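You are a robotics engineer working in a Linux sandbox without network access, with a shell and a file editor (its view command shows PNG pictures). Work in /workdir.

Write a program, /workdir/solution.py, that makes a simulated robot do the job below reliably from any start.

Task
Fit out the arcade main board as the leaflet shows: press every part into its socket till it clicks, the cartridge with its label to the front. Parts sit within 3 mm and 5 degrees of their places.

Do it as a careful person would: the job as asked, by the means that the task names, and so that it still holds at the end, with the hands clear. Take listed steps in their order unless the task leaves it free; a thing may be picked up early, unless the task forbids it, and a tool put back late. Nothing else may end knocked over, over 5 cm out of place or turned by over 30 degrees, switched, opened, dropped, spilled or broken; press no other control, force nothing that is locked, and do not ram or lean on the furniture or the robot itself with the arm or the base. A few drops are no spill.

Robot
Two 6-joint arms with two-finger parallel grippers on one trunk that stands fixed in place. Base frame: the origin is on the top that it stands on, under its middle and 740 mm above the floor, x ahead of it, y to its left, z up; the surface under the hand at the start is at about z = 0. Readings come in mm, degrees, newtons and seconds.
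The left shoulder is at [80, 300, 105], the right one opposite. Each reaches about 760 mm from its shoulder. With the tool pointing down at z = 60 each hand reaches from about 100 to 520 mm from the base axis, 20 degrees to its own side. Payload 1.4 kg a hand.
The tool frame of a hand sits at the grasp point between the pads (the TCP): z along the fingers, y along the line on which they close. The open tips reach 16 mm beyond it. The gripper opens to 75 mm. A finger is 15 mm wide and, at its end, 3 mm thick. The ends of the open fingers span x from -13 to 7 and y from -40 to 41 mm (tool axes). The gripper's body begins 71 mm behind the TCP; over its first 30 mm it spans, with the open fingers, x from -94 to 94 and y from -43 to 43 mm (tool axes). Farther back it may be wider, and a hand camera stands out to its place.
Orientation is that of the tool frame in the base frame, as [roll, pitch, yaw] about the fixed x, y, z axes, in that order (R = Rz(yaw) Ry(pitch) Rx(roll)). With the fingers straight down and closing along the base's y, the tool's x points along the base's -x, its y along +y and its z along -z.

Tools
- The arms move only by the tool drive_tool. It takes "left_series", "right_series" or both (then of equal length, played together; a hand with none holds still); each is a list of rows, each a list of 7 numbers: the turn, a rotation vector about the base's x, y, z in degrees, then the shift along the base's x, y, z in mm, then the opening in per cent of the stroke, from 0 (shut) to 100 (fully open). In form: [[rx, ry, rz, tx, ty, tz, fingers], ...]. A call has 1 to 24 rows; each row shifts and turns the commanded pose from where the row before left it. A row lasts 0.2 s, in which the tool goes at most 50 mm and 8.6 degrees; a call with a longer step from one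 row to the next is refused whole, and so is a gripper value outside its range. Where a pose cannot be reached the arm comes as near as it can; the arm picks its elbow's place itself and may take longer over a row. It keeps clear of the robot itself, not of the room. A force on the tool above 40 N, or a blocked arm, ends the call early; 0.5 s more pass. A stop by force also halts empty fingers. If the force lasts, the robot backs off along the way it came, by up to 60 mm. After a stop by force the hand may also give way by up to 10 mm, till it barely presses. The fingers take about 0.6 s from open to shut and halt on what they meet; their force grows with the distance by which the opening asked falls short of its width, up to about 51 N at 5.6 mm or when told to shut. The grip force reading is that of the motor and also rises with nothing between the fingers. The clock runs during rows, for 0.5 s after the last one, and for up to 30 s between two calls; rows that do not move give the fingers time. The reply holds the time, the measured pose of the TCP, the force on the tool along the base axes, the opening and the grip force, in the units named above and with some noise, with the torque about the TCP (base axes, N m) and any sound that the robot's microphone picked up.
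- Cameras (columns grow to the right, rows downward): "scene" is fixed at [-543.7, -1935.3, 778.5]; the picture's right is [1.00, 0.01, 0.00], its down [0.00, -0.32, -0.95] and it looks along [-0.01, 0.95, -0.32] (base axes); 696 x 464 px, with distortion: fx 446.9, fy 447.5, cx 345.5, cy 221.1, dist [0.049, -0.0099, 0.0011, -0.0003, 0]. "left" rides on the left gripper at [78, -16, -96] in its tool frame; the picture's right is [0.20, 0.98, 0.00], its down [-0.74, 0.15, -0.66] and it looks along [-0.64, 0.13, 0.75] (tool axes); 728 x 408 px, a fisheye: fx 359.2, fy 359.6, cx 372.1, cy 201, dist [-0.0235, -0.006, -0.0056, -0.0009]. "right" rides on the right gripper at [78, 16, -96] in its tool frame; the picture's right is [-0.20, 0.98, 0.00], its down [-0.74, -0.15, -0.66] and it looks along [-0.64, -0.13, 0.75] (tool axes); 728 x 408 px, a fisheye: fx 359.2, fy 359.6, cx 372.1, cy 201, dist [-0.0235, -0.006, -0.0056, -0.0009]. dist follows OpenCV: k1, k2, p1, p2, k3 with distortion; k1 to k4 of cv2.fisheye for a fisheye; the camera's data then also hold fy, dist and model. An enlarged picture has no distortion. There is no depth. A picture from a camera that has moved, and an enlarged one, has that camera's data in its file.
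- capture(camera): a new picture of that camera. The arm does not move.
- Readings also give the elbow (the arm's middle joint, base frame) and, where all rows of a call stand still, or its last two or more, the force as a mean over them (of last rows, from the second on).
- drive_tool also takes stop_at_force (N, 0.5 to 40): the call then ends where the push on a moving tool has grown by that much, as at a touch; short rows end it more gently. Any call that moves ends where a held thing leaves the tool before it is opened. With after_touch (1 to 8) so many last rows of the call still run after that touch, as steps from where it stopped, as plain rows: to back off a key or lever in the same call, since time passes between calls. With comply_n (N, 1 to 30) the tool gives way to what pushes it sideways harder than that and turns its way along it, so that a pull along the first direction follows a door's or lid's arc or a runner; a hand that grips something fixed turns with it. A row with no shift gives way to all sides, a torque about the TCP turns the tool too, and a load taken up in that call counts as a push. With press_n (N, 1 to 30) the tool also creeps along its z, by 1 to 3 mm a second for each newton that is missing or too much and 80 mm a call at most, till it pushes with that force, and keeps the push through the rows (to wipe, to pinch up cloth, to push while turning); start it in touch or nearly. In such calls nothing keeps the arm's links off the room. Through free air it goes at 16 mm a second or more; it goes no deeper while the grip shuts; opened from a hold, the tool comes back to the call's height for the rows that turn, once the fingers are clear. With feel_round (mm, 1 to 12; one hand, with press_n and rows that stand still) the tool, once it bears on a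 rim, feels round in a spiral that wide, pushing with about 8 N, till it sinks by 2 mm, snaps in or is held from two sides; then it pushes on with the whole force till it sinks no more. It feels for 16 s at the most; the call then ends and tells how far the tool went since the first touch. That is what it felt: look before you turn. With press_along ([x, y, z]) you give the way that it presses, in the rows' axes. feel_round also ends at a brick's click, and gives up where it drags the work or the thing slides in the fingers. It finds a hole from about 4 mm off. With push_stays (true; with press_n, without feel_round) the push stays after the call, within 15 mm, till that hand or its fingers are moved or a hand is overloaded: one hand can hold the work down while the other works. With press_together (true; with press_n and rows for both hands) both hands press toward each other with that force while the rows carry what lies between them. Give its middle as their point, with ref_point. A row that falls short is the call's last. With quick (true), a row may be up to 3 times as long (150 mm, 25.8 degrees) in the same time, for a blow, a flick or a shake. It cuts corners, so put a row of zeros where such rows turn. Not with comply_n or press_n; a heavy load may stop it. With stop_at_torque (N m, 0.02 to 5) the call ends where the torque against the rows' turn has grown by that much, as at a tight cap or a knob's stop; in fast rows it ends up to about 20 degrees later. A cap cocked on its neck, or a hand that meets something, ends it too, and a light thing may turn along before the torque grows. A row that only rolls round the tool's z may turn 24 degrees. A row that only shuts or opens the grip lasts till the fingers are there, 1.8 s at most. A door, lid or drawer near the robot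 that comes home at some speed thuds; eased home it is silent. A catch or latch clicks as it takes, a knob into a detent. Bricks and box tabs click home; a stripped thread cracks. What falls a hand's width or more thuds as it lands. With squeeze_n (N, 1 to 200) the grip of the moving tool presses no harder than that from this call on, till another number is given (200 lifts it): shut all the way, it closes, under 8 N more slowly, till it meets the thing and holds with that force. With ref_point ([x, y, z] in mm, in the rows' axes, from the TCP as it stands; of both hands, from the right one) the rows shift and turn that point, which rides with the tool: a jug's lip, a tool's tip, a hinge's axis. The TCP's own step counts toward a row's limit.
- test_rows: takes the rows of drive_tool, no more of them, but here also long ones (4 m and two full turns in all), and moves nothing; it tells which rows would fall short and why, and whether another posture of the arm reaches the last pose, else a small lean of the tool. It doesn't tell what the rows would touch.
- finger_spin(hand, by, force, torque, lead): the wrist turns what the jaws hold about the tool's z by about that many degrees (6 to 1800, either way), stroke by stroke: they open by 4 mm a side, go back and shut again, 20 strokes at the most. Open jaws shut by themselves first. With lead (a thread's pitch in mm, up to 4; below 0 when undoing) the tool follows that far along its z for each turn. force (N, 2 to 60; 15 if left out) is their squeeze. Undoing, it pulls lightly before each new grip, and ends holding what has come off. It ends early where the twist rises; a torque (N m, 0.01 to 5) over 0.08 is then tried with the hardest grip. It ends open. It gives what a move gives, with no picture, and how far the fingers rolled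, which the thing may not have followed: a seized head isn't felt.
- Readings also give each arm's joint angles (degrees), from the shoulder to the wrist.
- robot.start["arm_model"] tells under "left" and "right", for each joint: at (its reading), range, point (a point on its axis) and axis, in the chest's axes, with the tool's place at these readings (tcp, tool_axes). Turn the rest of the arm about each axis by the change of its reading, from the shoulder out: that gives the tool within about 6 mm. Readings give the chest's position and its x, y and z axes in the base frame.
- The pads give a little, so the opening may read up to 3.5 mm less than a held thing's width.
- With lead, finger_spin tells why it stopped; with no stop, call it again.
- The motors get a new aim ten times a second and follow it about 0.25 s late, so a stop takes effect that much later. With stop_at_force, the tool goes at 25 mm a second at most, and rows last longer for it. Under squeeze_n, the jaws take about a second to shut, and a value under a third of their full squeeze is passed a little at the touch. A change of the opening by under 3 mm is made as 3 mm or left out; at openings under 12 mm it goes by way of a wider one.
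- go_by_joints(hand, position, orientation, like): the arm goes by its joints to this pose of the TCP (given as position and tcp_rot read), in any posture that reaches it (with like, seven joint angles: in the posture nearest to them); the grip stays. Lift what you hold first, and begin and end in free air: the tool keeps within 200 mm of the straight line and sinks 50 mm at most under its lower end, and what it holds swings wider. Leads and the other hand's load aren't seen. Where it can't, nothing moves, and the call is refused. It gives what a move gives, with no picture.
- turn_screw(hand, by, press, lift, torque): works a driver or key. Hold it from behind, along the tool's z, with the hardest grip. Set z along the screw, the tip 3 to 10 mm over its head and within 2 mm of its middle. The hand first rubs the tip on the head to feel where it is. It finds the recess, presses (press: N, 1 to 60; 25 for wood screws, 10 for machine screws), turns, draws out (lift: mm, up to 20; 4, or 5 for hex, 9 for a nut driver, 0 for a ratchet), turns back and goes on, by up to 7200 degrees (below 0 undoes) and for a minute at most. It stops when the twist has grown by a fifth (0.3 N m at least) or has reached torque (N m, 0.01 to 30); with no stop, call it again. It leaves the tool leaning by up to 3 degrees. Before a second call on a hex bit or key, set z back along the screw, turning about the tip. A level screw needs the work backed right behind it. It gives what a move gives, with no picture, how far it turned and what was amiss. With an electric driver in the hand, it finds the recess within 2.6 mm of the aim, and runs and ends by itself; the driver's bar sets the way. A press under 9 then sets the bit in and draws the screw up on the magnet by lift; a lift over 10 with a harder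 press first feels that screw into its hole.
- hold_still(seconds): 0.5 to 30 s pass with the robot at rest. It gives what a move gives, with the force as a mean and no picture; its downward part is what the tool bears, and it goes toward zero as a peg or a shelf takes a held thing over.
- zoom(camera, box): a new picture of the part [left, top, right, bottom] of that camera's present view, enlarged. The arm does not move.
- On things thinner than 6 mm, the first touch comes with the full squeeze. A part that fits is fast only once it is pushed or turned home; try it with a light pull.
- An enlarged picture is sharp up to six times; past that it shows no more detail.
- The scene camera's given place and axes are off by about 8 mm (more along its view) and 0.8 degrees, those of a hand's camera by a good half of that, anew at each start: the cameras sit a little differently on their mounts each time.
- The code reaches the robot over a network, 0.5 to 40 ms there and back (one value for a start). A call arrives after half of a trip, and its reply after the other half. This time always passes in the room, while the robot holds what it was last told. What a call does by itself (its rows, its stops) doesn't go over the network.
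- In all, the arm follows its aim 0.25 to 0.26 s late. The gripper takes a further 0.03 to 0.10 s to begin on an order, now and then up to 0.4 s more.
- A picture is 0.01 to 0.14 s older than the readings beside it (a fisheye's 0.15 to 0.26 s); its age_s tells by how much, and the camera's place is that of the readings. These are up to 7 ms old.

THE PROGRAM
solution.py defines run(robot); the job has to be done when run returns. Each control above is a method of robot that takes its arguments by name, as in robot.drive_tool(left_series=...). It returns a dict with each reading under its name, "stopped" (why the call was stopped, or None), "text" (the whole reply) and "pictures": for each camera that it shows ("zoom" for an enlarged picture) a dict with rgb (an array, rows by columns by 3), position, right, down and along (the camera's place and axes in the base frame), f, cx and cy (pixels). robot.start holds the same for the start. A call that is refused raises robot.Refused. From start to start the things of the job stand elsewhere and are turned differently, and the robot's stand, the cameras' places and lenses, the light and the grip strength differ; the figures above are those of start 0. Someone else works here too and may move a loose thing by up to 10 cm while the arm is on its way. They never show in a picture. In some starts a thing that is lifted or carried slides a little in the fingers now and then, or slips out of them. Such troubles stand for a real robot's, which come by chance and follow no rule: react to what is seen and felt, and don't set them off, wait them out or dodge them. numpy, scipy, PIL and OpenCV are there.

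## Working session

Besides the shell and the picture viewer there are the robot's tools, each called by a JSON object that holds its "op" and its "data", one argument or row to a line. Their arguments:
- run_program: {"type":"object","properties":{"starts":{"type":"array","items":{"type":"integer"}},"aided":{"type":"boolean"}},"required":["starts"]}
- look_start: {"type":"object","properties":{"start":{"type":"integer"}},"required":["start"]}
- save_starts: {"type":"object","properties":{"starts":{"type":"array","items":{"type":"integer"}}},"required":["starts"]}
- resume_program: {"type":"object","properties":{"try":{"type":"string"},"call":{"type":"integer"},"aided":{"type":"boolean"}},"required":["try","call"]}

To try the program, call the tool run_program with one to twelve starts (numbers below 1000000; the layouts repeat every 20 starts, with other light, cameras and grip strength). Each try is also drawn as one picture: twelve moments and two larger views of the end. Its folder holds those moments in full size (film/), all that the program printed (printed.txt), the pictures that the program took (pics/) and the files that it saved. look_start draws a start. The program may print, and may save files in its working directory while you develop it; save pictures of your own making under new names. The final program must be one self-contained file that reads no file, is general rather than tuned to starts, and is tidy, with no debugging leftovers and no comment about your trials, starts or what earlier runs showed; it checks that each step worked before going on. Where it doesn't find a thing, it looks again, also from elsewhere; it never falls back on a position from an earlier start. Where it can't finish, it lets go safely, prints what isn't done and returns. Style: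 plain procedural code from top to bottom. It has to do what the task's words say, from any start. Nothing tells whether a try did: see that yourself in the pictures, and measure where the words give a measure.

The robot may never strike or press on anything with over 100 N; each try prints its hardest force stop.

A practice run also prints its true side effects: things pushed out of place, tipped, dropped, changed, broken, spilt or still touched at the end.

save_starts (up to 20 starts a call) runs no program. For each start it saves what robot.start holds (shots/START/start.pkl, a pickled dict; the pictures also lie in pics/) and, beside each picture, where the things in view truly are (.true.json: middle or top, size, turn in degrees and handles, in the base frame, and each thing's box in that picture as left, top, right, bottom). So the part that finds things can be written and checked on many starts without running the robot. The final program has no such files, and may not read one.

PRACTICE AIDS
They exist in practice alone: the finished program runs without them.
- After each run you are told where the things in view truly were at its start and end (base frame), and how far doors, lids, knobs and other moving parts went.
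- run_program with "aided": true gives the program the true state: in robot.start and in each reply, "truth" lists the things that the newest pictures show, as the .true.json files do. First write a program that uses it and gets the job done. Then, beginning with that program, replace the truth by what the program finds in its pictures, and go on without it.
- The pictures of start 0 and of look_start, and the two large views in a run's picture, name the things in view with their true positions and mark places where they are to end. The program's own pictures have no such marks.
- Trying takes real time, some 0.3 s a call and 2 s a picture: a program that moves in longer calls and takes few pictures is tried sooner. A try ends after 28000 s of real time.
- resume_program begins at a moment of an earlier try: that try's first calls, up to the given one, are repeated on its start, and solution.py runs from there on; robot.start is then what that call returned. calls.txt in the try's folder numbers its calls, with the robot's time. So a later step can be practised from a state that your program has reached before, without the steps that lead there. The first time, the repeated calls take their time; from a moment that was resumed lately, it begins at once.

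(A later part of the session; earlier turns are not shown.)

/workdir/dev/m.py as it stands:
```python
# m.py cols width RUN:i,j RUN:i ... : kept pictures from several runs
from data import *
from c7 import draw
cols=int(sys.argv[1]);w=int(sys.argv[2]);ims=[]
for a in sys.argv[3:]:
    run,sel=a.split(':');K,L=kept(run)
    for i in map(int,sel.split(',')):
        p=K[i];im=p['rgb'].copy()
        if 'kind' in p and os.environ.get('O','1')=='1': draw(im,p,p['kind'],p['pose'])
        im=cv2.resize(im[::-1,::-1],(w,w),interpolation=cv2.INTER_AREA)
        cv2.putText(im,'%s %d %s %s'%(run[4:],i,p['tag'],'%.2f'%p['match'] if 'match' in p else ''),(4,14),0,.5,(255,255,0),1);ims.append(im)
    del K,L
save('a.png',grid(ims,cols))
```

{"op": "run_program", "data": {
  "starts": [0,6,14,1]
}}

```text
start 0: the program ran to its end; ended at 4029 s after 1811 calls; force stops 0; side effects: none; picture: runs/036_start0/film.png
truly, at the start (base frame, mm): arcade main board middle [408.0, -53.0, 16.0], turned -89.0 degrees; volume knob middle [420.0, -393.0, 14.0], turned -90.0 degrees; large heat sink middle [325.0, 143.0, 17.0], turned -90.0 degrees; memory card middle [436.0, 221.0, 21.0], turned -90.0 degrees; memory card middle [380.0, 221.0, 21.0], turned -90.0 degrees; sound card middle [320.0, 227.0, 23.0], turned -90.0 degrees; blue relay middle [310.0, -297.0, 20.0], turned -90.0 degrees; blue relay middle [310.0, -345.0, 20.0], turned -90.0 degrees; blue relay middle [310.0, -393.0, 20.0], turned -90.0 degrees; red fuse middle [358.0, -345.0, 16.0], turned -90.0 degrees; orange fuse middle [358.0, -297.0, 16.0], turned -90.0 degrees; terminal plug middle [420.0, -297.0, 17.0], turned -90.0 degrees; terminal plug middle [420.0, -345.0, 17.0], turned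 -90.0 degrees; wireless dongle middle [358.0, -393.0, 23.0], turned -90.0 degrees; game cartridge middle [415.0, 140.0, 36.0], turned -90.0 degrees; component tray middle [370.0, -345.0, 7.0], turned -90.0 degrees
truly, at the end (base frame, mm): arcade main board middle [227.0, -55.0, 16.0], turned -89.0 degrees; volume knob middle [420.0, -393.0, 14.0], turned -90.0 degrees; large heat sink middle [224.0, -45.0, 28.0], turned -89.0 degrees; memory card middle [412.0, 254.0, 23.0], turned 95.0 degrees; memory card middle [256.0, 23.0, 32.0], turned -89.0 degrees; sound card middle [218.0, 33.0, 34.0], turned 91.0 degrees; blue relay middle [310.0, -297.0, 20.0], turned -90.0 degrees; blue relay middle [310.0, -345.0, 20.0], turned -90.0 degrees; blue relay middle [310.0, -393.0, 20.0], turned -90.0 degrees; red fuse middle [358.0, -345.0, 16.0], turned -90.0 degrees; orange fuse middle [358.0, -297.0, 16.0], turned -90.0 degrees; terminal plug middle [420.0, -297.0, 17.0], turned -90.0 degrees; terminal plug middle [420.0, -345.0, 17.0], turned -90.0 degrees; wireless dongle middle [358.0, -393.0, 23.0], turned -90.0 degrees; game cartridge middle [285.0, -79.0, 47.0], turned -89.0 degrees; yellow t-shirt middle [350.0, 417.0, 30.0], its own corners (two of the hem, then the upper outer ends) [[345.0, 496.0, 1.0], [353.0, 424.0, 1.0], [251.0, 368.0, 1.0], [426.0, 472.0, 1.0]], the middle of its top edge [327.0, 333.0, 5.0], 21% lying open
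DROP CPU 0.69 [269.   9. 118.] call 102
FAILED CPU held ['left'] call 105
CPU OK call 146
DROP SOUND 0.41 [293. 132. 124.] call 157
FAILED SOUND held ['left'] call 160
FAILED SOUND held [] call 202
SOUND OK call 324
RAM 2 OK call 350
DROP RAM 1 0.21 [416. 170. 124.] call 361
FAILED RAM 1 held ['left'] call 364
FAILED RAM 1 held ['left'] call 561
FAILED RAM 1 held ['left'] call 750
FAILED RAM 1 held ['left'] call 930
FAILED RAM 1 held ['left'] call 1112
FAILED RAM 1 held ['left'] call 1287
FAILED RAM 1 held ['left'] call 1467
FAILED RAM 1 held ['left'] call 1664
RAM 1 NOT call 1681
DROP GAME 0.16 [408. 115. 146.] call 1691
FAILED GAME held ['left'] call 1694
GAME OK call 1808
Not done: memory card in RAM 1, dongle in USB, plug in KEYS, plug in STICK, relay in K1, relay in K2, relay in K3, knob in VOL, orange fuse in 5 A, red fuse in 10 A
pecks RAM 1:0/22- RAM 1:1/22- RAM 1:2/6- RAM 1:3/6- RAM 1:4/22- RAM 1:5/22- RAM 1:6/6- RAM 1:7/22- RAM 1:8/6- RAM 1:9/22- RAM 1:10/22- RAM 1:11/22- RAM 1:12/22- RAM 1:13/22- RAM 1:14/22- RAM 1:15/6- RAM 1:16/6- RAM 1:17/22- RAM 1:18/6- RAM 1:19/6- RAM 1:20/22- RAM 1:21/22- RAM 1:22/22- RAM 1:23/6- RAM 1:24/22- RAM 1:25/22- RAM 1:26/6- RAM 1:27/22- RAM 1:28/6- RAM 1:29/6- RAM 1:30/22- RAM 1:31/22- RAM 1:32/22- RAM 1:33/6- RAM 1:34/22- RAM 1:35/22- RAM 1:36/22- RAM 1:37/22- RAM 1:38/6- RAM 1:39/22- RAM 1:40/6- RAM 1:41/22- RAM 1:42/6- RAM 1:43/6- RAM 1:44/22- RAM 1:45/22- RAM 1:46/6- RAM 1:47/22- RAM 1:48/6- RAM 1:49/6- RAM 1:50/22- RAM 1:51/22- RAM 1:52/6- RAM 1:53/6- RAM 1:54/22- RAM 1:55/22- RAM 1:56/6- RAM 1:57/22- RAM 1:58/6- RAM 1:59/6- RAM 1:60/22- RAM 1:61/22- RAM 1:62/6- RAM 1:63/6- RAM 1:64/22- RAM 1:65/6- RAM 1:66/6- RAM 1:67/22- RAM 1:68/6- RAM 1:69/6- | slips 11 stops 0 calls 1811 pics 622

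start 6: the program ran to its end; ended at 2556 s after 703 calls; force stops 0; side effects: none; picture: runs/036_start6/film.png
truly, at the start (base frame, mm): arcade main board middle [376.0, -30.0, 16.0], turned 83.0 degrees; volume knob middle [420.0, -343.0, 14.0], turned -90.0 degrees; large heat sink middle [324.0, 197.0, 17.0], turned -88.0 degrees; memory card middle [433.0, 278.0, 21.0], turned -88.0 degrees; memory card middle [377.0, 277.0, 21.0], turned -88.0 degrees; sound card middle [317.0, 281.0, 23.0], turned -88.0 degrees; blue relay middle [310.0, -247.0, 20.0], turned -90.0 degrees; blue relay middle [310.0, -295.0, 20.0], turned -90.0 degrees; blue relay middle [310.0, -343.0, 20.0], turned -90.0 degrees; red fuse middle [370.0, -300.0, 16.0], turned -54.0 degrees; orange fuse middle [337.0, -286.0, 16.0], turned -80.0 degrees; terminal plug middle [374.0, -244.0, 17.0], turned -169.0 degrees; terminal plug middle [420.0, -295.0, 17.0], turned -90.0 degrees; wireless dongle middle [358.0, -343.0, 23.0], turned -90.0 degrees; game cartridge middle [414.0, 197.0, 36.0], turned -88.0 degrees; component tray middle [370.0, -295.0, 7.0], turned -90.0 degrees
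truly, at the end (base frame, mm): arcade main board middle [219.0, -36.0, 16.0], turned 82.0 degrees; volume knob middle [420.0, -343.0, 14.0], turned -90.0 degrees; large heat sink middle [240.0, 241.0, 20.0], turned -110.0 degrees; memory card middle [179.0, -110.0, 32.0], turned -98.0 degrees; memory card middle [147.0, -105.0, 32.0], turned -98.0 degrees; sound card middle [215.0, -125.0, 34.0], turned 82.0 degrees; blue relay middle [310.0, -247.0, 20.0], turned -90.0 degrees; blue relay middle [310.0, -295.0, 20.0], turned -90.0 degrees; blue relay middle [310.0, -343.0, 20.0], turned -90.0 degrees; red fuse middle [370.0, -300.0, 16.0], turned -54.0 degrees; orange fuse middle [337.0, -286.0, 16.0], turned -80.0 degrees; terminal plug middle [374.0, -244.0, 17.0], turned -169.0 degrees; terminal plug middle [420.0, -295.0, 17.0], turned -90.0 degrees; wireless dongle middle [358.0, -343.0, 23.0], turned -90.0 degrees; game cartridge middle [165.0, -5.0, 47.0], turned 82.0 degrees; yellow t-shirt middle [349.0, 467.0, 32.0], its own corners (two of the hem, then the upper outer ends) [[345.0, 546.0, 1.0], [353.0, 474.0, 1.0], [251.0, 418.0, 1.0], [426.0, 522.0, 1.0]], the middle of its top edge [327.0, 383.0, 5.0], 20% lying open
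DROP CPU 0.04 [329. 191. 115.] call 101
FAILED CPU held ['left'] call 104
CPU NOT call 311
DROP SOUND 0.86 [261. -84. 131.] call 324
FAILED SOUND held ['left'] call 327
SOUND OK call 427
RAM 2 OK call 460
DROP RAM 1 0.74 [248. -46. 124.] call 473
FAILED RAM 1 held ['left'] call 476
RAM 1 OK call 575
DROP GAME 0.78 [209.  18. 147.] call 589
FAILED GAME held ['left'] call 592
GAME OK call 700
Not done: heat sink in CPU, dongle in USB, plug in KEYS, plug in STICK, relay in K1, relay in K2, relay in K3, knob in VOL, orange fuse in 5 A, red fuse in 10 A
pecks  | slips 1 stops 0 calls 703 pics 229

start 14: the program ran to its end; ended at 1878 s after 602 calls; force stops 0; side effects: none; picture: runs/036_start14/film.png
truly, at the start (base frame, mm): arcade main board middle [352.0, -16.0, 16.0], turned -78.0 degrees; volume knob middle [420.0, -343.0, 14.0], turned -90.0 degrees; large heat sink middle [325.0, 193.0, 17.0], turned -90.0 degrees; memory card middle [436.0, 271.0, 21.0], turned -90.0 degrees; memory card middle [380.0, 271.0, 21.0], turned -90.0 degrees; sound card middle [320.0, 277.0, 23.0], turned -90.0 degrees; blue relay middle [310.0, -247.0, 20.0], turned -90.0 degrees; blue relay middle [310.0, -295.0, 20.0], turned -90.0 degrees; blue relay middle [310.0, -343.0, 20.0], turned -90.0 degrees; red fuse middle [386.0, -354.0, 16.0], turned 103.0 degrees; orange fuse middle [358.0, -247.0, 16.0], turned -90.0 degrees; terminal plug middle [398.0, -245.0, 17.0], turned -17.0 degrees; terminal plug middle [404.0, -313.0, 17.0], turned 1.0 degrees; wireless dongle middle [358.0, -343.0, 23.0], turned -90.0 degrees; game cartridge middle [415.0, 190.0, 36.0], turned -90.0 degrees; component tray middle [370.0, -295.0, 7.0], turned -90.0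 degrees
truly, at the end (base frame, mm): arcade main board middle [352.0, -16.0, 16.0], turned -78.0 degrees; volume knob middle [420.0, -343.0, 14.0], turned -90.0 degrees; large heat sink middle [347.0, -6.0, 28.0], turned -78.0 degrees; memory card middle [365.0, 67.0, 32.0], turned -78.0 degrees; memory card middle [396.0, 74.0, 32.0], turned 102.0 degrees; sound card middle [326.0, 69.0, 34.0], turned 102.0 degrees; blue relay middle [310.0, -247.0, 20.0], turned -90.0 degrees; blue relay middle [310.0, -295.0, 20.0], turned -90.0 degrees; blue relay middle [310.0, -343.0, 20.0], turned -90.0 degrees; red fuse middle [386.0, -354.0, 16.0], turned 103.0 degrees; orange fuse middle [358.0, -247.0, 16.0], turned -90.0 degrees; terminal plug middle [398.0, -245.0, 17.0], turned -17.0 degrees; terminal plug middle [404.0, -313.0, 17.0], turned 1.0 degrees; wireless dongle middle [358.0, -343.0, 23.0], turned -90.0 degrees; game cartridge middle [413.0, -27.0, 47.0], turned -78.0 degrees; yellow t-shirt middle [349.0, 467.0, 32.0], its own corners (two of the hem, then the upper outer ends) [[345.0, 546.0, 1.0], [353.0, 474.0, 1.0], [251.0, 418.0, 1.0], [426.0, 522.0, 1.0]], the middle of its top edge [327.0, 383.0, 5.0], 20% lying open
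DROP CPU 0.15 [324. 175. 118.] call 71
FAILED CPU held ['left'] call 74
CPU OK call 134
DROP SOUND 0.55 [332. 173. 129.] call 144
FAILED SOUND held ['left'] call 147
SOUND OK call 292
RAM 2 OK call 323
DROP RAM 1 0.34 [391. 210. 126.] call 334
FAILED RAM 1 held ['left'] call 337
RAM 1 OK call 462
DROP GAME 0.84 [398. -17. 149.] call 527
FAILED GAME held ['right'] call 530
GAME OK call 599
Not done: dongle in USB, plug in KEYS, plug in STICK, relay in K1, relay in K2, relay in K3, knob in VOL, orange fuse in 5 A, red fuse in 10 A
pecks  | slips 1 stops 0 calls 602 pics 208

start 1: the program ran to its end; ended at 3998 s after 1043 calls; force stops 0; side effects: none; picture: runs/036_start1/film.png
truly, at the start (base frame, mm): arcade main board middle [371.0, -35.0, 16.0], turned 104.0 degrees; volume knob middle [395.0, -341.0, 14.0], turned -112.0 degrees; large heat sink middle [334.0, 185.0, 17.0], turned -93.0 degrees; memory card middle [449.0, 256.0, 21.0], turned -93.0 degrees; memory card middle [393.0, 260.0, 21.0], turned -93.0 degrees; sound card middle [334.0, 269.0, 23.0], turned -93.0 degrees; blue relay middle [310.0, -247.0, 20.0], turned -88.0 degrees; blue relay middle [312.0, -295.0, 20.0], turned -88.0 degrees; blue relay middle [314.0, -343.0, 20.0], turned -88.0 degrees; red fuse middle [391.0, -266.0, 16.0], turned -12.0 degrees; orange fuse middle [358.0, -246.0, 16.0], turned -88.0 degrees; terminal plug middle [420.0, -244.0, 17.0], turned -88.0 degrees; terminal plug middle [422.0, -292.0, 17.0], turned -88.0 degrees; wireless dongle middle [362.0, -342.0, 23.0], turned -88.0 degrees; game cartridge middle [423.0, 177.0, 36.0], turned -93.0 degrees; component tray middle [372.0, -293.0, 7.0], turned -88.0 degrees
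truly, at the end (base frame, mm): arcade main board middle [226.0, -91.0, 19.0], turned 106.0 degrees; volume knob middle [392.0, -340.0, 14.0], turned -112.0 degrees; large heat sink middle [325.0, 69.0, 12.0], turned 45.0 degrees; memory card middle [230.0, -251.0, 11.0], turned -107.0 degrees; memory card middle [362.0, 106.0, 6.0], turned -65.0 degrees; sound card middle [258.0, -173.0, 38.0], turned 106.0 degrees; blue relay middle [310.0, -247.0, 20.0], turned -89.0 degrees; blue relay middle [311.0, -295.0, 20.0], turned -89.0 degrees; blue relay middle [312.0, -344.0, 20.0], turned -89.0 degrees; red fuse middle [393.0, -256.0, 8.0], turned -13.0 degrees; orange fuse middle [358.0, -247.0, 16.0], turned -89.0 degrees; terminal plug middle [420.0, -246.0, 17.0], turned -89.0 degrees; terminal plug middle [421.0, -293.0, 17.0], turned -89.0 degrees; wireless dongle middle [360.0, -343.0, 23.0], turned -89.0 degrees; game cartridge middle [163.0, -84.0, 49.0], turned 106.0 degrees; yellow t-shirt middle [349.0, 467.0, 32.0], its own corners (two of the hem, then the upper outer ends) [[345.0, 546.0, 1.0], [353.0, 474.0, 1.0], [251.0, 418.0, 1.0], [426.0, 522.0, 1.0]], the middle of its top edge [327.0, 383.0, 5.0], 20% lying open
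DROP CPU 0.18 [318. 136. 118.] call 100
FAILED CPU held ['left'] call 103
FAILED CPU held [] call 162
CPU NOT call 384
DROP SOUND 0.05 [322. 269. 123.] call 396
FAILED SOUND held ['left'] call 400
SOUND OK call 546
RAM 2 OK call 575
DROP RAM 1 0.47 [361.  74. 131.] call 587
FAILED RAM 1 held ['left'] call 590
FAILED RAM 1 held ['right'] call 659
FAILED RAM 1 held ['right'] call 707
FAILED RAM 1 held [] call 746
FAILED RAM 1 held [] call 778
FAILED RAM 1 held [] call 802
FAILED RAM 1 held [] call 826
RAM 1 NOT call 835
DROP GAME 0.9 [165. -24. 145.] call 850
FAILED GAME held ['left'] call 853
FAILED GAME held [] call 907
FAILED GAME held [] call 971
GAME OK call 1040
Not done: heat sink in CPU, memory card in RAM 1, dongle in USB, plug in KEYS, plug in STICK, relay in K1, relay in K2, relay in K3, knob in VOL, orange fuse in 5 A, red fuse in 10 A
pecks SOUND:0/22- SOUND:1/17 | slips 4 stops 0 calls 1043 pics 352
```

```bash
cd /workdir/dev; cat sec.sh dbg.sh; grep -n -A28 "^DROP RAM 1" ../runs/036_start0/debug.txt | cut -c1-170 | grep -v '\] ' | head -40
```

```text
#!/bin/sh
# sec.sh RUN FROM TO : terse debug incl. fits
awk -v a="$2" -v b="$3" '$0~a{on=1} on&&$0~b&&n>0{exit} on{print;n++}' /workdir/runs/$1/debug.txt | grep -av "way \|hover\|  down\|push 1\|push 2\|lifted\|heard\|nested\|front \|fits.*\[\]" | sed -e 's/^ *//' -e 's/  */ /g' -e 's/\[ /[/g' -e 's/^\(fits .*\[[0-9.]*, [0-9.]*\),.*/\1]/' | awk '/^\[[0-9]+\] /{n=$1;next} {printf "%s %s | ", n, substr($0,1,100);n=""} END{print ""}'
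#!/bin/sh
# dbg.sh RUN FROM TO : compact debug between two patterns
awk -v a="$2" -v b="$3" '$0~a{on=1} on&&$0~b&&n>0{exit} on{print;n++}' /workdir/runs/$1/debug.txt | grep -v "way \|fits\|hover\|  down\|push 1\|push 2\|lifted\|heard" | sed -e 's/^ *//' -e 's/  */ /g' -e 's/\[ /[/g' | awk '/^\[[0-9]+\] /{n=$1;next} {print n,substr($0,1,110);n=""}'
349-  FAILED RAM 1
353-  fits memory card []
354-  fits memory card [0.39, 0.39, 0.36, 0.36, 0.36, 0.36]
360-  fits memory card []
361-  fits memory card [0.58, 0.51, 0.51, 0.51, 0.48, 0.45]
362-      way 0 0 0 0 match 0.43 signs -0.06 gap -3.7 score 0.43 tilt 6
363-      way 0 180 0 0 match 0.47 signs 0.01 gap -1.3 score 0.53 tilt 175
365-  fits cartridge [0.77]
368-  fits cartridge []
372-  fits memory card []
373-  fits memory card [0.59, 0.59, 0.59, 0.59, 0.58, 0.58]
374-      way 0 0 0 0 match 0.54 signs -0.03 gap -1.3 score 0.62 tilt 7
375-      way 0 180 0 0 match 0.49 signs -0.04 gap -5.9 score 0.38 tilt 174
```

```bash
cd /workdir/dev; grep -v '^      \[\|way \|hover\|miss\|standing\|held \|push\|down\|lifted\|offered\|fits.*\[\]' ../runs/036_start1/debug.txt | cut -c1-150 | sed -n '18,140p'
```

```text
  fits red fuse [0.6, 0.58, 0.58, 0.58, 0.58, 0.51]
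  found red fuse [ 382.6 -261.5    5. ] heading 168 tilt 0 
tray 0.91 [365.4 224.4] -96
  tray by 5 [ 4.3 -2.7] 2.0
  fits heat sink [0.59]
  found heat sink [322.  183.4   5. ] heading 86 tilt 0 nested
  fits sound card [0.67]
  found sound card [322.7 267.    5. ] heading 86 tilt 0 nested
  fits memory card [0.66, 0.55]
  found memory card [437.1 252.9   5. ] heading 86 tilt 0 nested
  found memory card [382.2 256.9   5. ] heading 86 tilt 0 nested
  fits cartridge [0.65]
   front cartridge [0.  0.7] [0.  1.1]
  found cartridge [409.4 174.3   5. ] heading -94 tilt 0 nested
   board grip 6 right
    slide 1.00 [ 0.1 -0.3  0. ] [-10.7  -0.2   0. ] 0.06 [ -0.3  -0.5  -0.3 152.9   7.5  -1.1] 45.5
SLIDE [362. -32.] [210. -40.] [217. -39.] 103
CPU 0 ('CPU', 'left', 2, 0)  call 87
DROP CPU 0.18 [318. 136. 118.] call 100
  FAILED CPU
  fits heat sink [0.38, 0.34, 0.34, 0.33, 0.33, 0.32]
tray 0.9 [366.8 222.7] -96
  tray by 4 [ 2.4 -1.2] 1.9
  fits heat sink [0.25, 0.24, 0.23, 0.23, 0.22, 0.21]
  fits sound card [0.69]
  found sound card [322.8 266.9   5. ] heading 86 tilt 0 nested
  fits memory card [0.63, 0.53]
  found memory card [437.1 252.3   5. ] heading 86 tilt 0 nested
  found memory card [382.4 256.9   5. ] heading 86 tilt 0 nested
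  fits cartridge [0.65]
   front cartridge [0.  0.7] [0.   1.09]
  found cartridge [409.2 173.9   5. ] heading -94 tilt 0 nested
  fits heat sink [0.36, 0.34, 0.34, 0.33, 0.32, 0.31]
  fits heat sink [0.51, 0.51, 0.5, 0.5, 0.5, 0.37]
  found heat sink [311.7  65.   25.8] heading 44 tilt 176 
  fits heat sink [0.48, 0.46, 0.45, 0.45, 0.45, 0.44]
  found heat sink [312.   65.5  27.7] heading 45 tilt 169 
CPU 100 ('CPU', 'right', 0, 0) FIRST call 160
   meeting 67
  FAILED CPU
  fits heat sink [0.43, 0.42, 0.42, 0.41, 0.41, 0.41]
tray 0.9 [365.4 224.4] -96
  tray by 4 [ 4.1 -2.5] 2.1
  fits heat sink [0.24, 0.23, 0.23, 0.22, 0.22, 0.21]
  fits sound card [0.76]
  found sound card [322.6 267.5   5. ] heading 86 tilt 0 nested
  fits memory card [0.7, 0.6]
  found memory card [437.6 253.3   5. ] heading 86 tilt 0 nested
  found memory card [382.2 257.1   5. ] heading 86 tilt 0 nested
  fits cartridge [0.68]
   front cartridge [0.  0.7] [0.  1.1]
  found cartridge [410.2 173.9   5. ] heading -94 tilt 0 nested
  fits heat sink [0.52, 0.52, 0.52, 0.52, 0.51, 0.29]
  found heat sink [311.8  65.1  25.8] heading 44 tilt 175 
  fits heat sink [0.44, 0.42, 0.42, 0.42, 0.42, 0.42]
tray 0.9 [365.3 222.9] -96
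  tray by 4 [ 3.6 -0.3] 1.9
  fits heat sink [0.25, 0.23, 0.22, 0.21, 0.21, 0.21]
  fits sound card [0.66]
  found sound card [322.2 267.9   5. ] heading 86 tilt 0 nested
  fits memory card [0.63, 0.53]
  found memory card [437.  253.3   5. ] heading 86 tilt 0 nested
  found memory card [382.4 257.9   5. ] heading 86 tilt 0 nested
  fits cartridge [0.64]
   front cartridge [0.  0.7] [0.   1.11]
  found cartridge [408.7 174.8   5. ] heading -94 tilt 0 nested
  fits heat sink [0.49, 0.48, 0.48, 0.46, 0.46, 0.31]
  fits heat sink [0.25, 0.25, 0.25, 0.23, 0.23, 0.23]
  fits heat sink [0.5, 0.49, 0.49, 0.49, 0.46, 0.46]
  fits heat sink [0.28, 0.27, 0.24, 0.24, 0.24, 0.23]
  fits heat sink [0.24, 0.23, 0.21, 0.21, 0.2]
  fits heat sink [0.38, 0.37, 0.37, 0.32, 0.3, 0.3]
  fits heat sink [0.21, 0.2, 0.2, 0.2, 0.2, 0.2]
  fits heat sink [0.36, 0.36, 0.35, 0.34, 0.31, 0.3]
  fits heat sink [0.25, 0.22, 0.21, 0.18, 0.16]
  fits heat sink [0.22, 0.19, 0.19, 0.19, 0.17, 0.16]
  fits heat sink [0.2, 0.17]
  fits heat sink [0.3, 0.27, 0.25, 0.23, 0.23, 0.23]
  fits heat sink [0.32, 0.24, 0.22, 0.22, 0.22, 0.21]
  fits heat sink [0.32, 0.31, 0.31, 0.31, 0.29, 0.29]
  fits heat sink [0.22, 0.21, 0.21, 0.2, 0.2]
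  fits heat sink [0.24, 0.24, 0.23, 0.23, 0.22, 0.19]
  fits heat sink [0.22, 0.22, 0.22, 0.22, 0.21, 0.2]
  fits heat sink [0.18, 0.16, 0.15, 0.15, 0.14, 0.14]
  fits heat sink [0.21, 0.2, 0.19, 0.18, 0.18]
  fits heat sink [0.28, 0.22, 0.2, 0.19, 0.19]
SOUND 11 ('SOUND', 'left', 2, -10)  call 384
DROP SOUND 0.05 [322. 269. 123.] call 396
  FAILED SOUND
tray 0.91 [366.9 224.2] -96
  tray by 3 [ 1.8 -2.9] 2.0
  fits heat sink [0.23, 0.23, 0.22, 0.22, 0.22, 0.22]
  fits sound card [0.77, 0.77, 0.77, 0.77, 0.77, 0.35]
  found sound card [348.7 235.9   8.7] heading 28 tilt 77 
  fits memory card [0.7, 0.6]
  found memory card [437.1 252.5   5. ] heading 86 tilt 0 nested
  found memory card [381.8 256.5   5. ] heading 86 tilt 0 nested
  fits cartridge [0.75]
   front cartridge [0.  0.7] [0.   1.08]
  found cartridge [409.3 173.9   5. ] heading -94 tilt 0 nested
  fits sound card [0.72, 0.72, 0.72, 0.72, 0.72, 0.72]
  found sound card [348.4 235.7   8.6] heading 27 tilt 77 
SOUND 1000 None  call 435
  LAY ANEW left [222. 216.   4.]
  fits sound card [0.7, 0.7, 0.7, 0.69, 0.69, 0.68]
  found sound card [223.9 218.5   5.4] heading 107 tilt 90 
  fits sound card [0.62, 0.62, 0.62, 0.61, 0.57, 0.57]
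  found sound card [223.6 218.7   4.8] heading 107 tilt 90 
SOUND 140 ('SOUND', 'right', 0, 0) FIRST call 474
   meeting 17
    rest [-2.9  5.3 -3.2] attempt 0 
       heard: snap
    rest [ 1.7 -0.  -1.3] attempt 1 CLICK
RAM 2 8 ('RAM 2', 'left', 2, -10)  call 546
       heard: snap
    rest [-0.4  1.2 -0.6] attempt 0 CLICK
RAM 1 8 ('RAM 1', 'left', 2, -10)  call 575
DROP RAM 1 0.47 [361.  74. 131.] call 587
       heard: thud
  FAILED RAM 1
  fits memory card [0.67, 0.67, 0.65, 0.65, 0.65, 0.65]
  found memory card [ 206.  -120.5   16. ] heading 103 tilt 0 
RAM 1 1000 None  call 603
```

```bash
cd /workdir/dev; ./sec.sh 036_start1 "^RAM 2 8" "^GAME" | cut -c1-3800; echo; ./sec.sh 036_start0 "^DROP RAM 1" "attempt 2" | cut -c1-2200; echo; ./sec.sh 036_start6 "^DROP CPU" "^SOUND" | cut -c1-1500
```

```text
 RAM 2 8 ('RAM 2', 'left', 2, -10) call 546 | [158] standing 0.59 [0. -0. -0.1 -0.2 0. -0. ] z 5.0 | [159] standing 0.55 [0. -0. 0. -0.1 1.1 -0. ] z 5.0 | [160] standing 0.56 [-0. 0. 0.1 0.2 -1.1 0. ] z 5.0 |  miss [-0.4 -0.6 0.9] | [161] held 0.71 [0.2 0. -0. 0. -0.6 -0. ] 0.70 [0.2 -0. -0. 0.1 -0.6 -0.2] 3.1 | [163] held 0.74 [0. 0. -0.1 0. 0. -0. ] 0.74 [-0. -0. -0. 0.1 -0. -0.4] 3.1 | [165] held 0.78 [-0. -0. -0. -0. 0. 0.] 0.78 [-0. -0.1 -0. 0. 0. -0.1] 3.1 | [166] push 6 [-0.6 0.6 -0.2] of 6.0 [1.5, -4.7, 6.6] |  rest [-0.4 1.2 -0.6] attempt 0 CLICK |  RAM 1 8 ('RAM 1', 'left', 2, -10) call 575 | [167] standing 0.60 [0. -0. -0.1 -1.6 0.7 -0. ] z 5.0 | [168] standing 0.51 [0. 0. -0.2 0.3 -1.5 -0. ] z 5.0 | [169] standing 0.62 [-0.1 0. 0.1 -0.1 0.6 0. ] z 5.0 |  miss [-0.8 1.2 0.6] | [170] held 0.72 [0. -0.1 -0. 0.6 -0.6 0. ] 0.72 [0.1 0.2 -0.1 0.4 -0.4 1. ] 3.1 |  DROP RAM 1 0.47 [361. 74. 131.] call 587 |  FAILED RAM 1 | [173] fits memory card [0.67, 0.67] |  found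 memory card [206. -120.5 16. ] heading 103 tilt 0  |  RAM 1 1000 None call 603 |  LAY ANEW right [205. -238. 0.] | [174] standing 0.79 [0. -0. 0.2 -0. 0. -0.1] z 15.9 | [175] standing 0.77 [0. -0. 0.1 -0.1 -0.2 -0.1] z 15.8 | [176] standing 0.79 [0. 0. -0.1 0.6 -0. -0. ] z 15.8 |  miss [-1. -0.7 -0.3] | [177] held 0.69 [-0.1 0.3 0.2 0.1 -0.1 0. ] 0.78 [-0.1 5.8 0.1 2.5 -0.1 0.4] SLIP 67.0 | [180] fits memory card [0.65, 0.65] |  found memory card [193.3 -241.8 14.6] heading 81 tilt 94  | [183] fits memory card [0.61, 0.61] |  found memory card [191.6 -241.1 14.2] heading 81 tilt 93  |  RAM 1 156 ('RAM 1', 'left', 2, -20) FIRST call 636 |  meeting 15 | [184] standing 0.82 [-0. 0.8 0.3 2.1 0.1 -0.7] z 13.5 | [185] standing 0.82 [-0.2 0.2 -0.2 -0. -0.4 0. ] z 13.5 | [186] standing 0.81 [-0.3 -0. -0.1 -0.1 -0.1 0.1] z 13.6 |  miss [0.6 -0.6 1.8] | [187] standing 0.81 [0.1 0.1 0.1 -0. 0.1 0. ] z 13.6 |  miss [0.2 -1.1 1.5] | [188] standing 0.80 [0. 0.1 -0.2 -0. 0.4 0.1] z 13.7 |  miss [0. -1.1 1.6] | [189] standing 0.81 [-0. 0.1 -0.1 -0.1 0.5 0. ] z 13.7 |  miss [0.1 -1.1 1.4] | [190] held 0.23 [0. -0.1 -0. -0.4 -0.4 0. ] 0.25 [-0. -1.9 0. -1.7 -0.2 -0.4] 67.0 | [191] held 0.19 [-0. -0.1 0.1 -0.1 -0.2 0. ] 0.23 [-0.1 -3.7 0.1 -0.8 -0.2 -1.8] 67.0 |  FAILED RAM 1 | [194] fits memory card [0.67, 0.67] |  found memory card [194.6 -238.3 15.3] heading 79 tilt 95  | [197] fits memory card [0.62, 0.62] |  found memory card [194.8 -238.6 15.7] heading 79 tilt 95  |  RAM 1 204 ('RAM 1', 'left', 2, -30) FIRST call 684 |  meeting 16 | [198] standing 0.80 [-0.2 0.2 0.6 0.1 0.7 -0.9] z 14.8 | [199] standing 0.82 [-0.2 -0.2 -0.1 -0.1 -0.4 -0.1] z 14.7 | [200] standing 0.68 [1. -1.5 -1.1 0.8 -0.1 -0.3] z 14.3 |  miss [0.2 -1.9 1.9] | [201] standing 0.79 [-0.8 1.1 1.3 -1. -0.6 0.2] z 14.5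 |  miss [0.9 -1. 2.8] | [202] standing 0.80 [-0.4 0.2 -0. 0.2 0.6 0.1] z 14.6 |  miss [0.6 -1.2 1.6] | [203] standing 0.81 [0. 0. -0. -0.2 -0.3 -0. ] z 14.5 |  miss [0.5 -1.6 0.9] | [204] held 0.21 [0. -0.1 -0. -0.3 -0.6 0. ] 0.23 [-0. -6.7 0. -1.6 -0.7 -1.7] 66.7 | [205] held 0.16 [0. -0. -0. -0.3 -0.1 -0. ] 0.19 [-0. 1.5 0. -1.5 -0.1 -1.4] 66.7 |  FAILED RAM 1 | [208] fits memory card [0.63, 0.63] |  found memory card [197.8 -236.9 14.7] heading 77 tilt 91  | [211] fits memory card [0.61, 0.6] |  found memory card [197.6 -236.6 14.9] heading 77 tilt 91  |  RAM 1 258 ('RAM 1', 'left', 2, -10) FIRST call 732 |  meeting 15 | [212] standing 0.80 [-0.1 0.4 0.4 0.1 0.5 -1. ] z 14.0 | [213] standing 0.81 [-0.4 0.1 -0. -0.5 0.2 0.1] z 14.0 | [214] standing 0.80 [-0.1 0. -0.1 0.3 -0. 0.1] z 14.1 |  miss [-0.2 -0. 1.8] | [215] standing 0.80 [0. -0. 0.1 0.1 -0.1 0. ] z 14.1 |  miss [0.2 -0.1 1.6] | [216] standing 0.80 [0.1 0. 0. -0. 0. 0. ] z 14.1 |  miss [0.1 -0.1 1.5] | [217] standing 0.80 [0.1 -0. 0.1 0. 

 DROP RAM 1 0.21 [416. 170. 124.] call 361 |  FAILED RAM 1 | [102] fits memory card [0.39, 0.39] |  tray 0.89 [361.8 184.1] -92 | [105] tray by 1 [4.8 -4.1] 0.8 |  fits memory card [0.58, 0.51] |  found memory card [415.4 249.3 38.9] heading 93 tilt 175  |  fits cartridge [0.77] | [108] fits memory card [0.59, 0.59] |  found memory card [416.4 252.2 6.8] heading -87 tilt 6  |  RAM 1 0 ('RAM 1', 'left', 0, 0) call 397 | [109] standing 0.52 [0. 0. 0.1 -0.8 0.4 -0.2] z 6.6 | [110] standing 0.51 [0. 0. 0.1 -0.6 0.5 -0.3] z 6.3 | [111] standing 0.56 [0. 0. -0.1 0.7 -1.3 0. ] z 6.3 |  miss [-0.5 0.9 1.6] | [112] held 0.53 [-0.1 -0.1 0. 0.2 -0.9 0. ] 0.54 [-0.1 0.8 0.1 -0.6 -0.4 3.6] 2.9 | [114] held 0.63 [-0.2 0. 0.1 0.1 0.2 0. ] 0.66 [-0.3 0.6 0.1 -0.6 0.6 2.6] 2.9 | [116] held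 0.70 [-0.3 -0. 0.1 -0. 0.2 -0. ] 0.70 [-0.2 0.5 0. -0.6 0.4 2.2] 2.9 | [117] push 6 [0.9 -0.8 1.3] of 6.0 [0.8, -2.8, 4.8] | [119] rest [1. -0.4 1.4] attempt 0  | [120] held 0.68 [0.1 -0.2 -0.1 -0.6 0.2 -0. ] 0.67 [0.1 -0.6 -0.1 -0.5 0.1 -0.9] 2.9 | [121] push 6 [-0.3 -0.4 2.8] of 6.0 [-0.9, 0.5, 4.1] | [123] rest [-0.7 0.3 2.9] attempt 1  | [124] held 0.67 [0.1 -0.4 -0.1 -0.6 -0. 0. ] 0.68 [0.1 -0.8 -0. -0.8 -0. 0. ] 2.9 | [125] push 6 [-1.1 -0.3 5. ] of 6.0 [0.8, -0.7, 3.3] | 

 DROP CPU 0.04 [329. 191. 115.] call 101 |  FAILED CPU | [16] fits heat sink [0.36, 0.36] |  tray 0.9 [367.5 239. ] -90 | [19] tray by 4 [3. -0.8] 1.2 |  fits heat sink [0.25, 0.22] |  fits sound card [0.7] |  fits memory card [0.59, 0.53] |  fits cartridge [0.61] | [22] fits heat sink [0.35, 0.35] | [25] fits heat sink [0.29, 0.29] | [28] fits heat sink [0.26, 0.22] | [31] fits heat sink [0.25, 0.23] | [34] fits heat sink [0.35, 0.35] | [37] fits heat sink [0.28, 0.24] | [40] fits heat sink [0.31, 0.3] | [43] fits heat sink [0.23, 0.23] | [46] fits heat sink [0.27, 0.23] | [49] fits heat sink [0.28, 0.16] | [55] fits heat sink [0.24, 0.22] | [58] fits heat sink [0.19, 0.18] | [61] fits heat sink [0.3, 0.29] | [64] fits heat sink [0.2, 0.2] | [67] fits heat sink [0.2, 0.2] | [70] fits heat sink [0.23, 0.22] | [73] fits heat sink [0.18] | [76] fits heat sink [0.22, 0.22] | 
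```

```bash
cd /workdir/dev; python3 m.py 4 420 036_start0:106,107,108,112 036_start6:14,15,16,21 036_start1:171,172,173,10 036_start1:17,18,19,20; grep -an "\] look\|\] tray\|\] standing\|found heat" ../runs/036_start1/debug.txt | sed -n 7,40p | cut -c1-70 | tr -s ' ' | tr '\n' ' '
```

```text
55: found heat sink [322. 183.4 5. ] heading 86 tilt 0 nested 76: [10] standing 78: [11] standing 80: [12] standing 88: [14] look 89: [15] look 90: [16] look 94: [17] tray 95: [18] tray 96: [19] tray 111: [20] look 112: [21] look 113: [22] look 116: [23] look 117: [24] look 118: [25] look 133: found heat sink [311.7 65. 25.8] heading 44 tilt 176  134: [26] look 135: [27] look 136: [28] look 151: found heat sink [312. 65.5 27.7] heading 45 tilt 169  154: [29] standing 157: [30] look 158: [31] look 159: [32] look 163: [33] tray 164: [34] tray 165: [35] tray 180: [36] look 181: [37] look 182: [38] look 197: found heat sink [311.8 65.1 25.8] heading 44 tilt 175  198: [39] look 199: [40] look 
```

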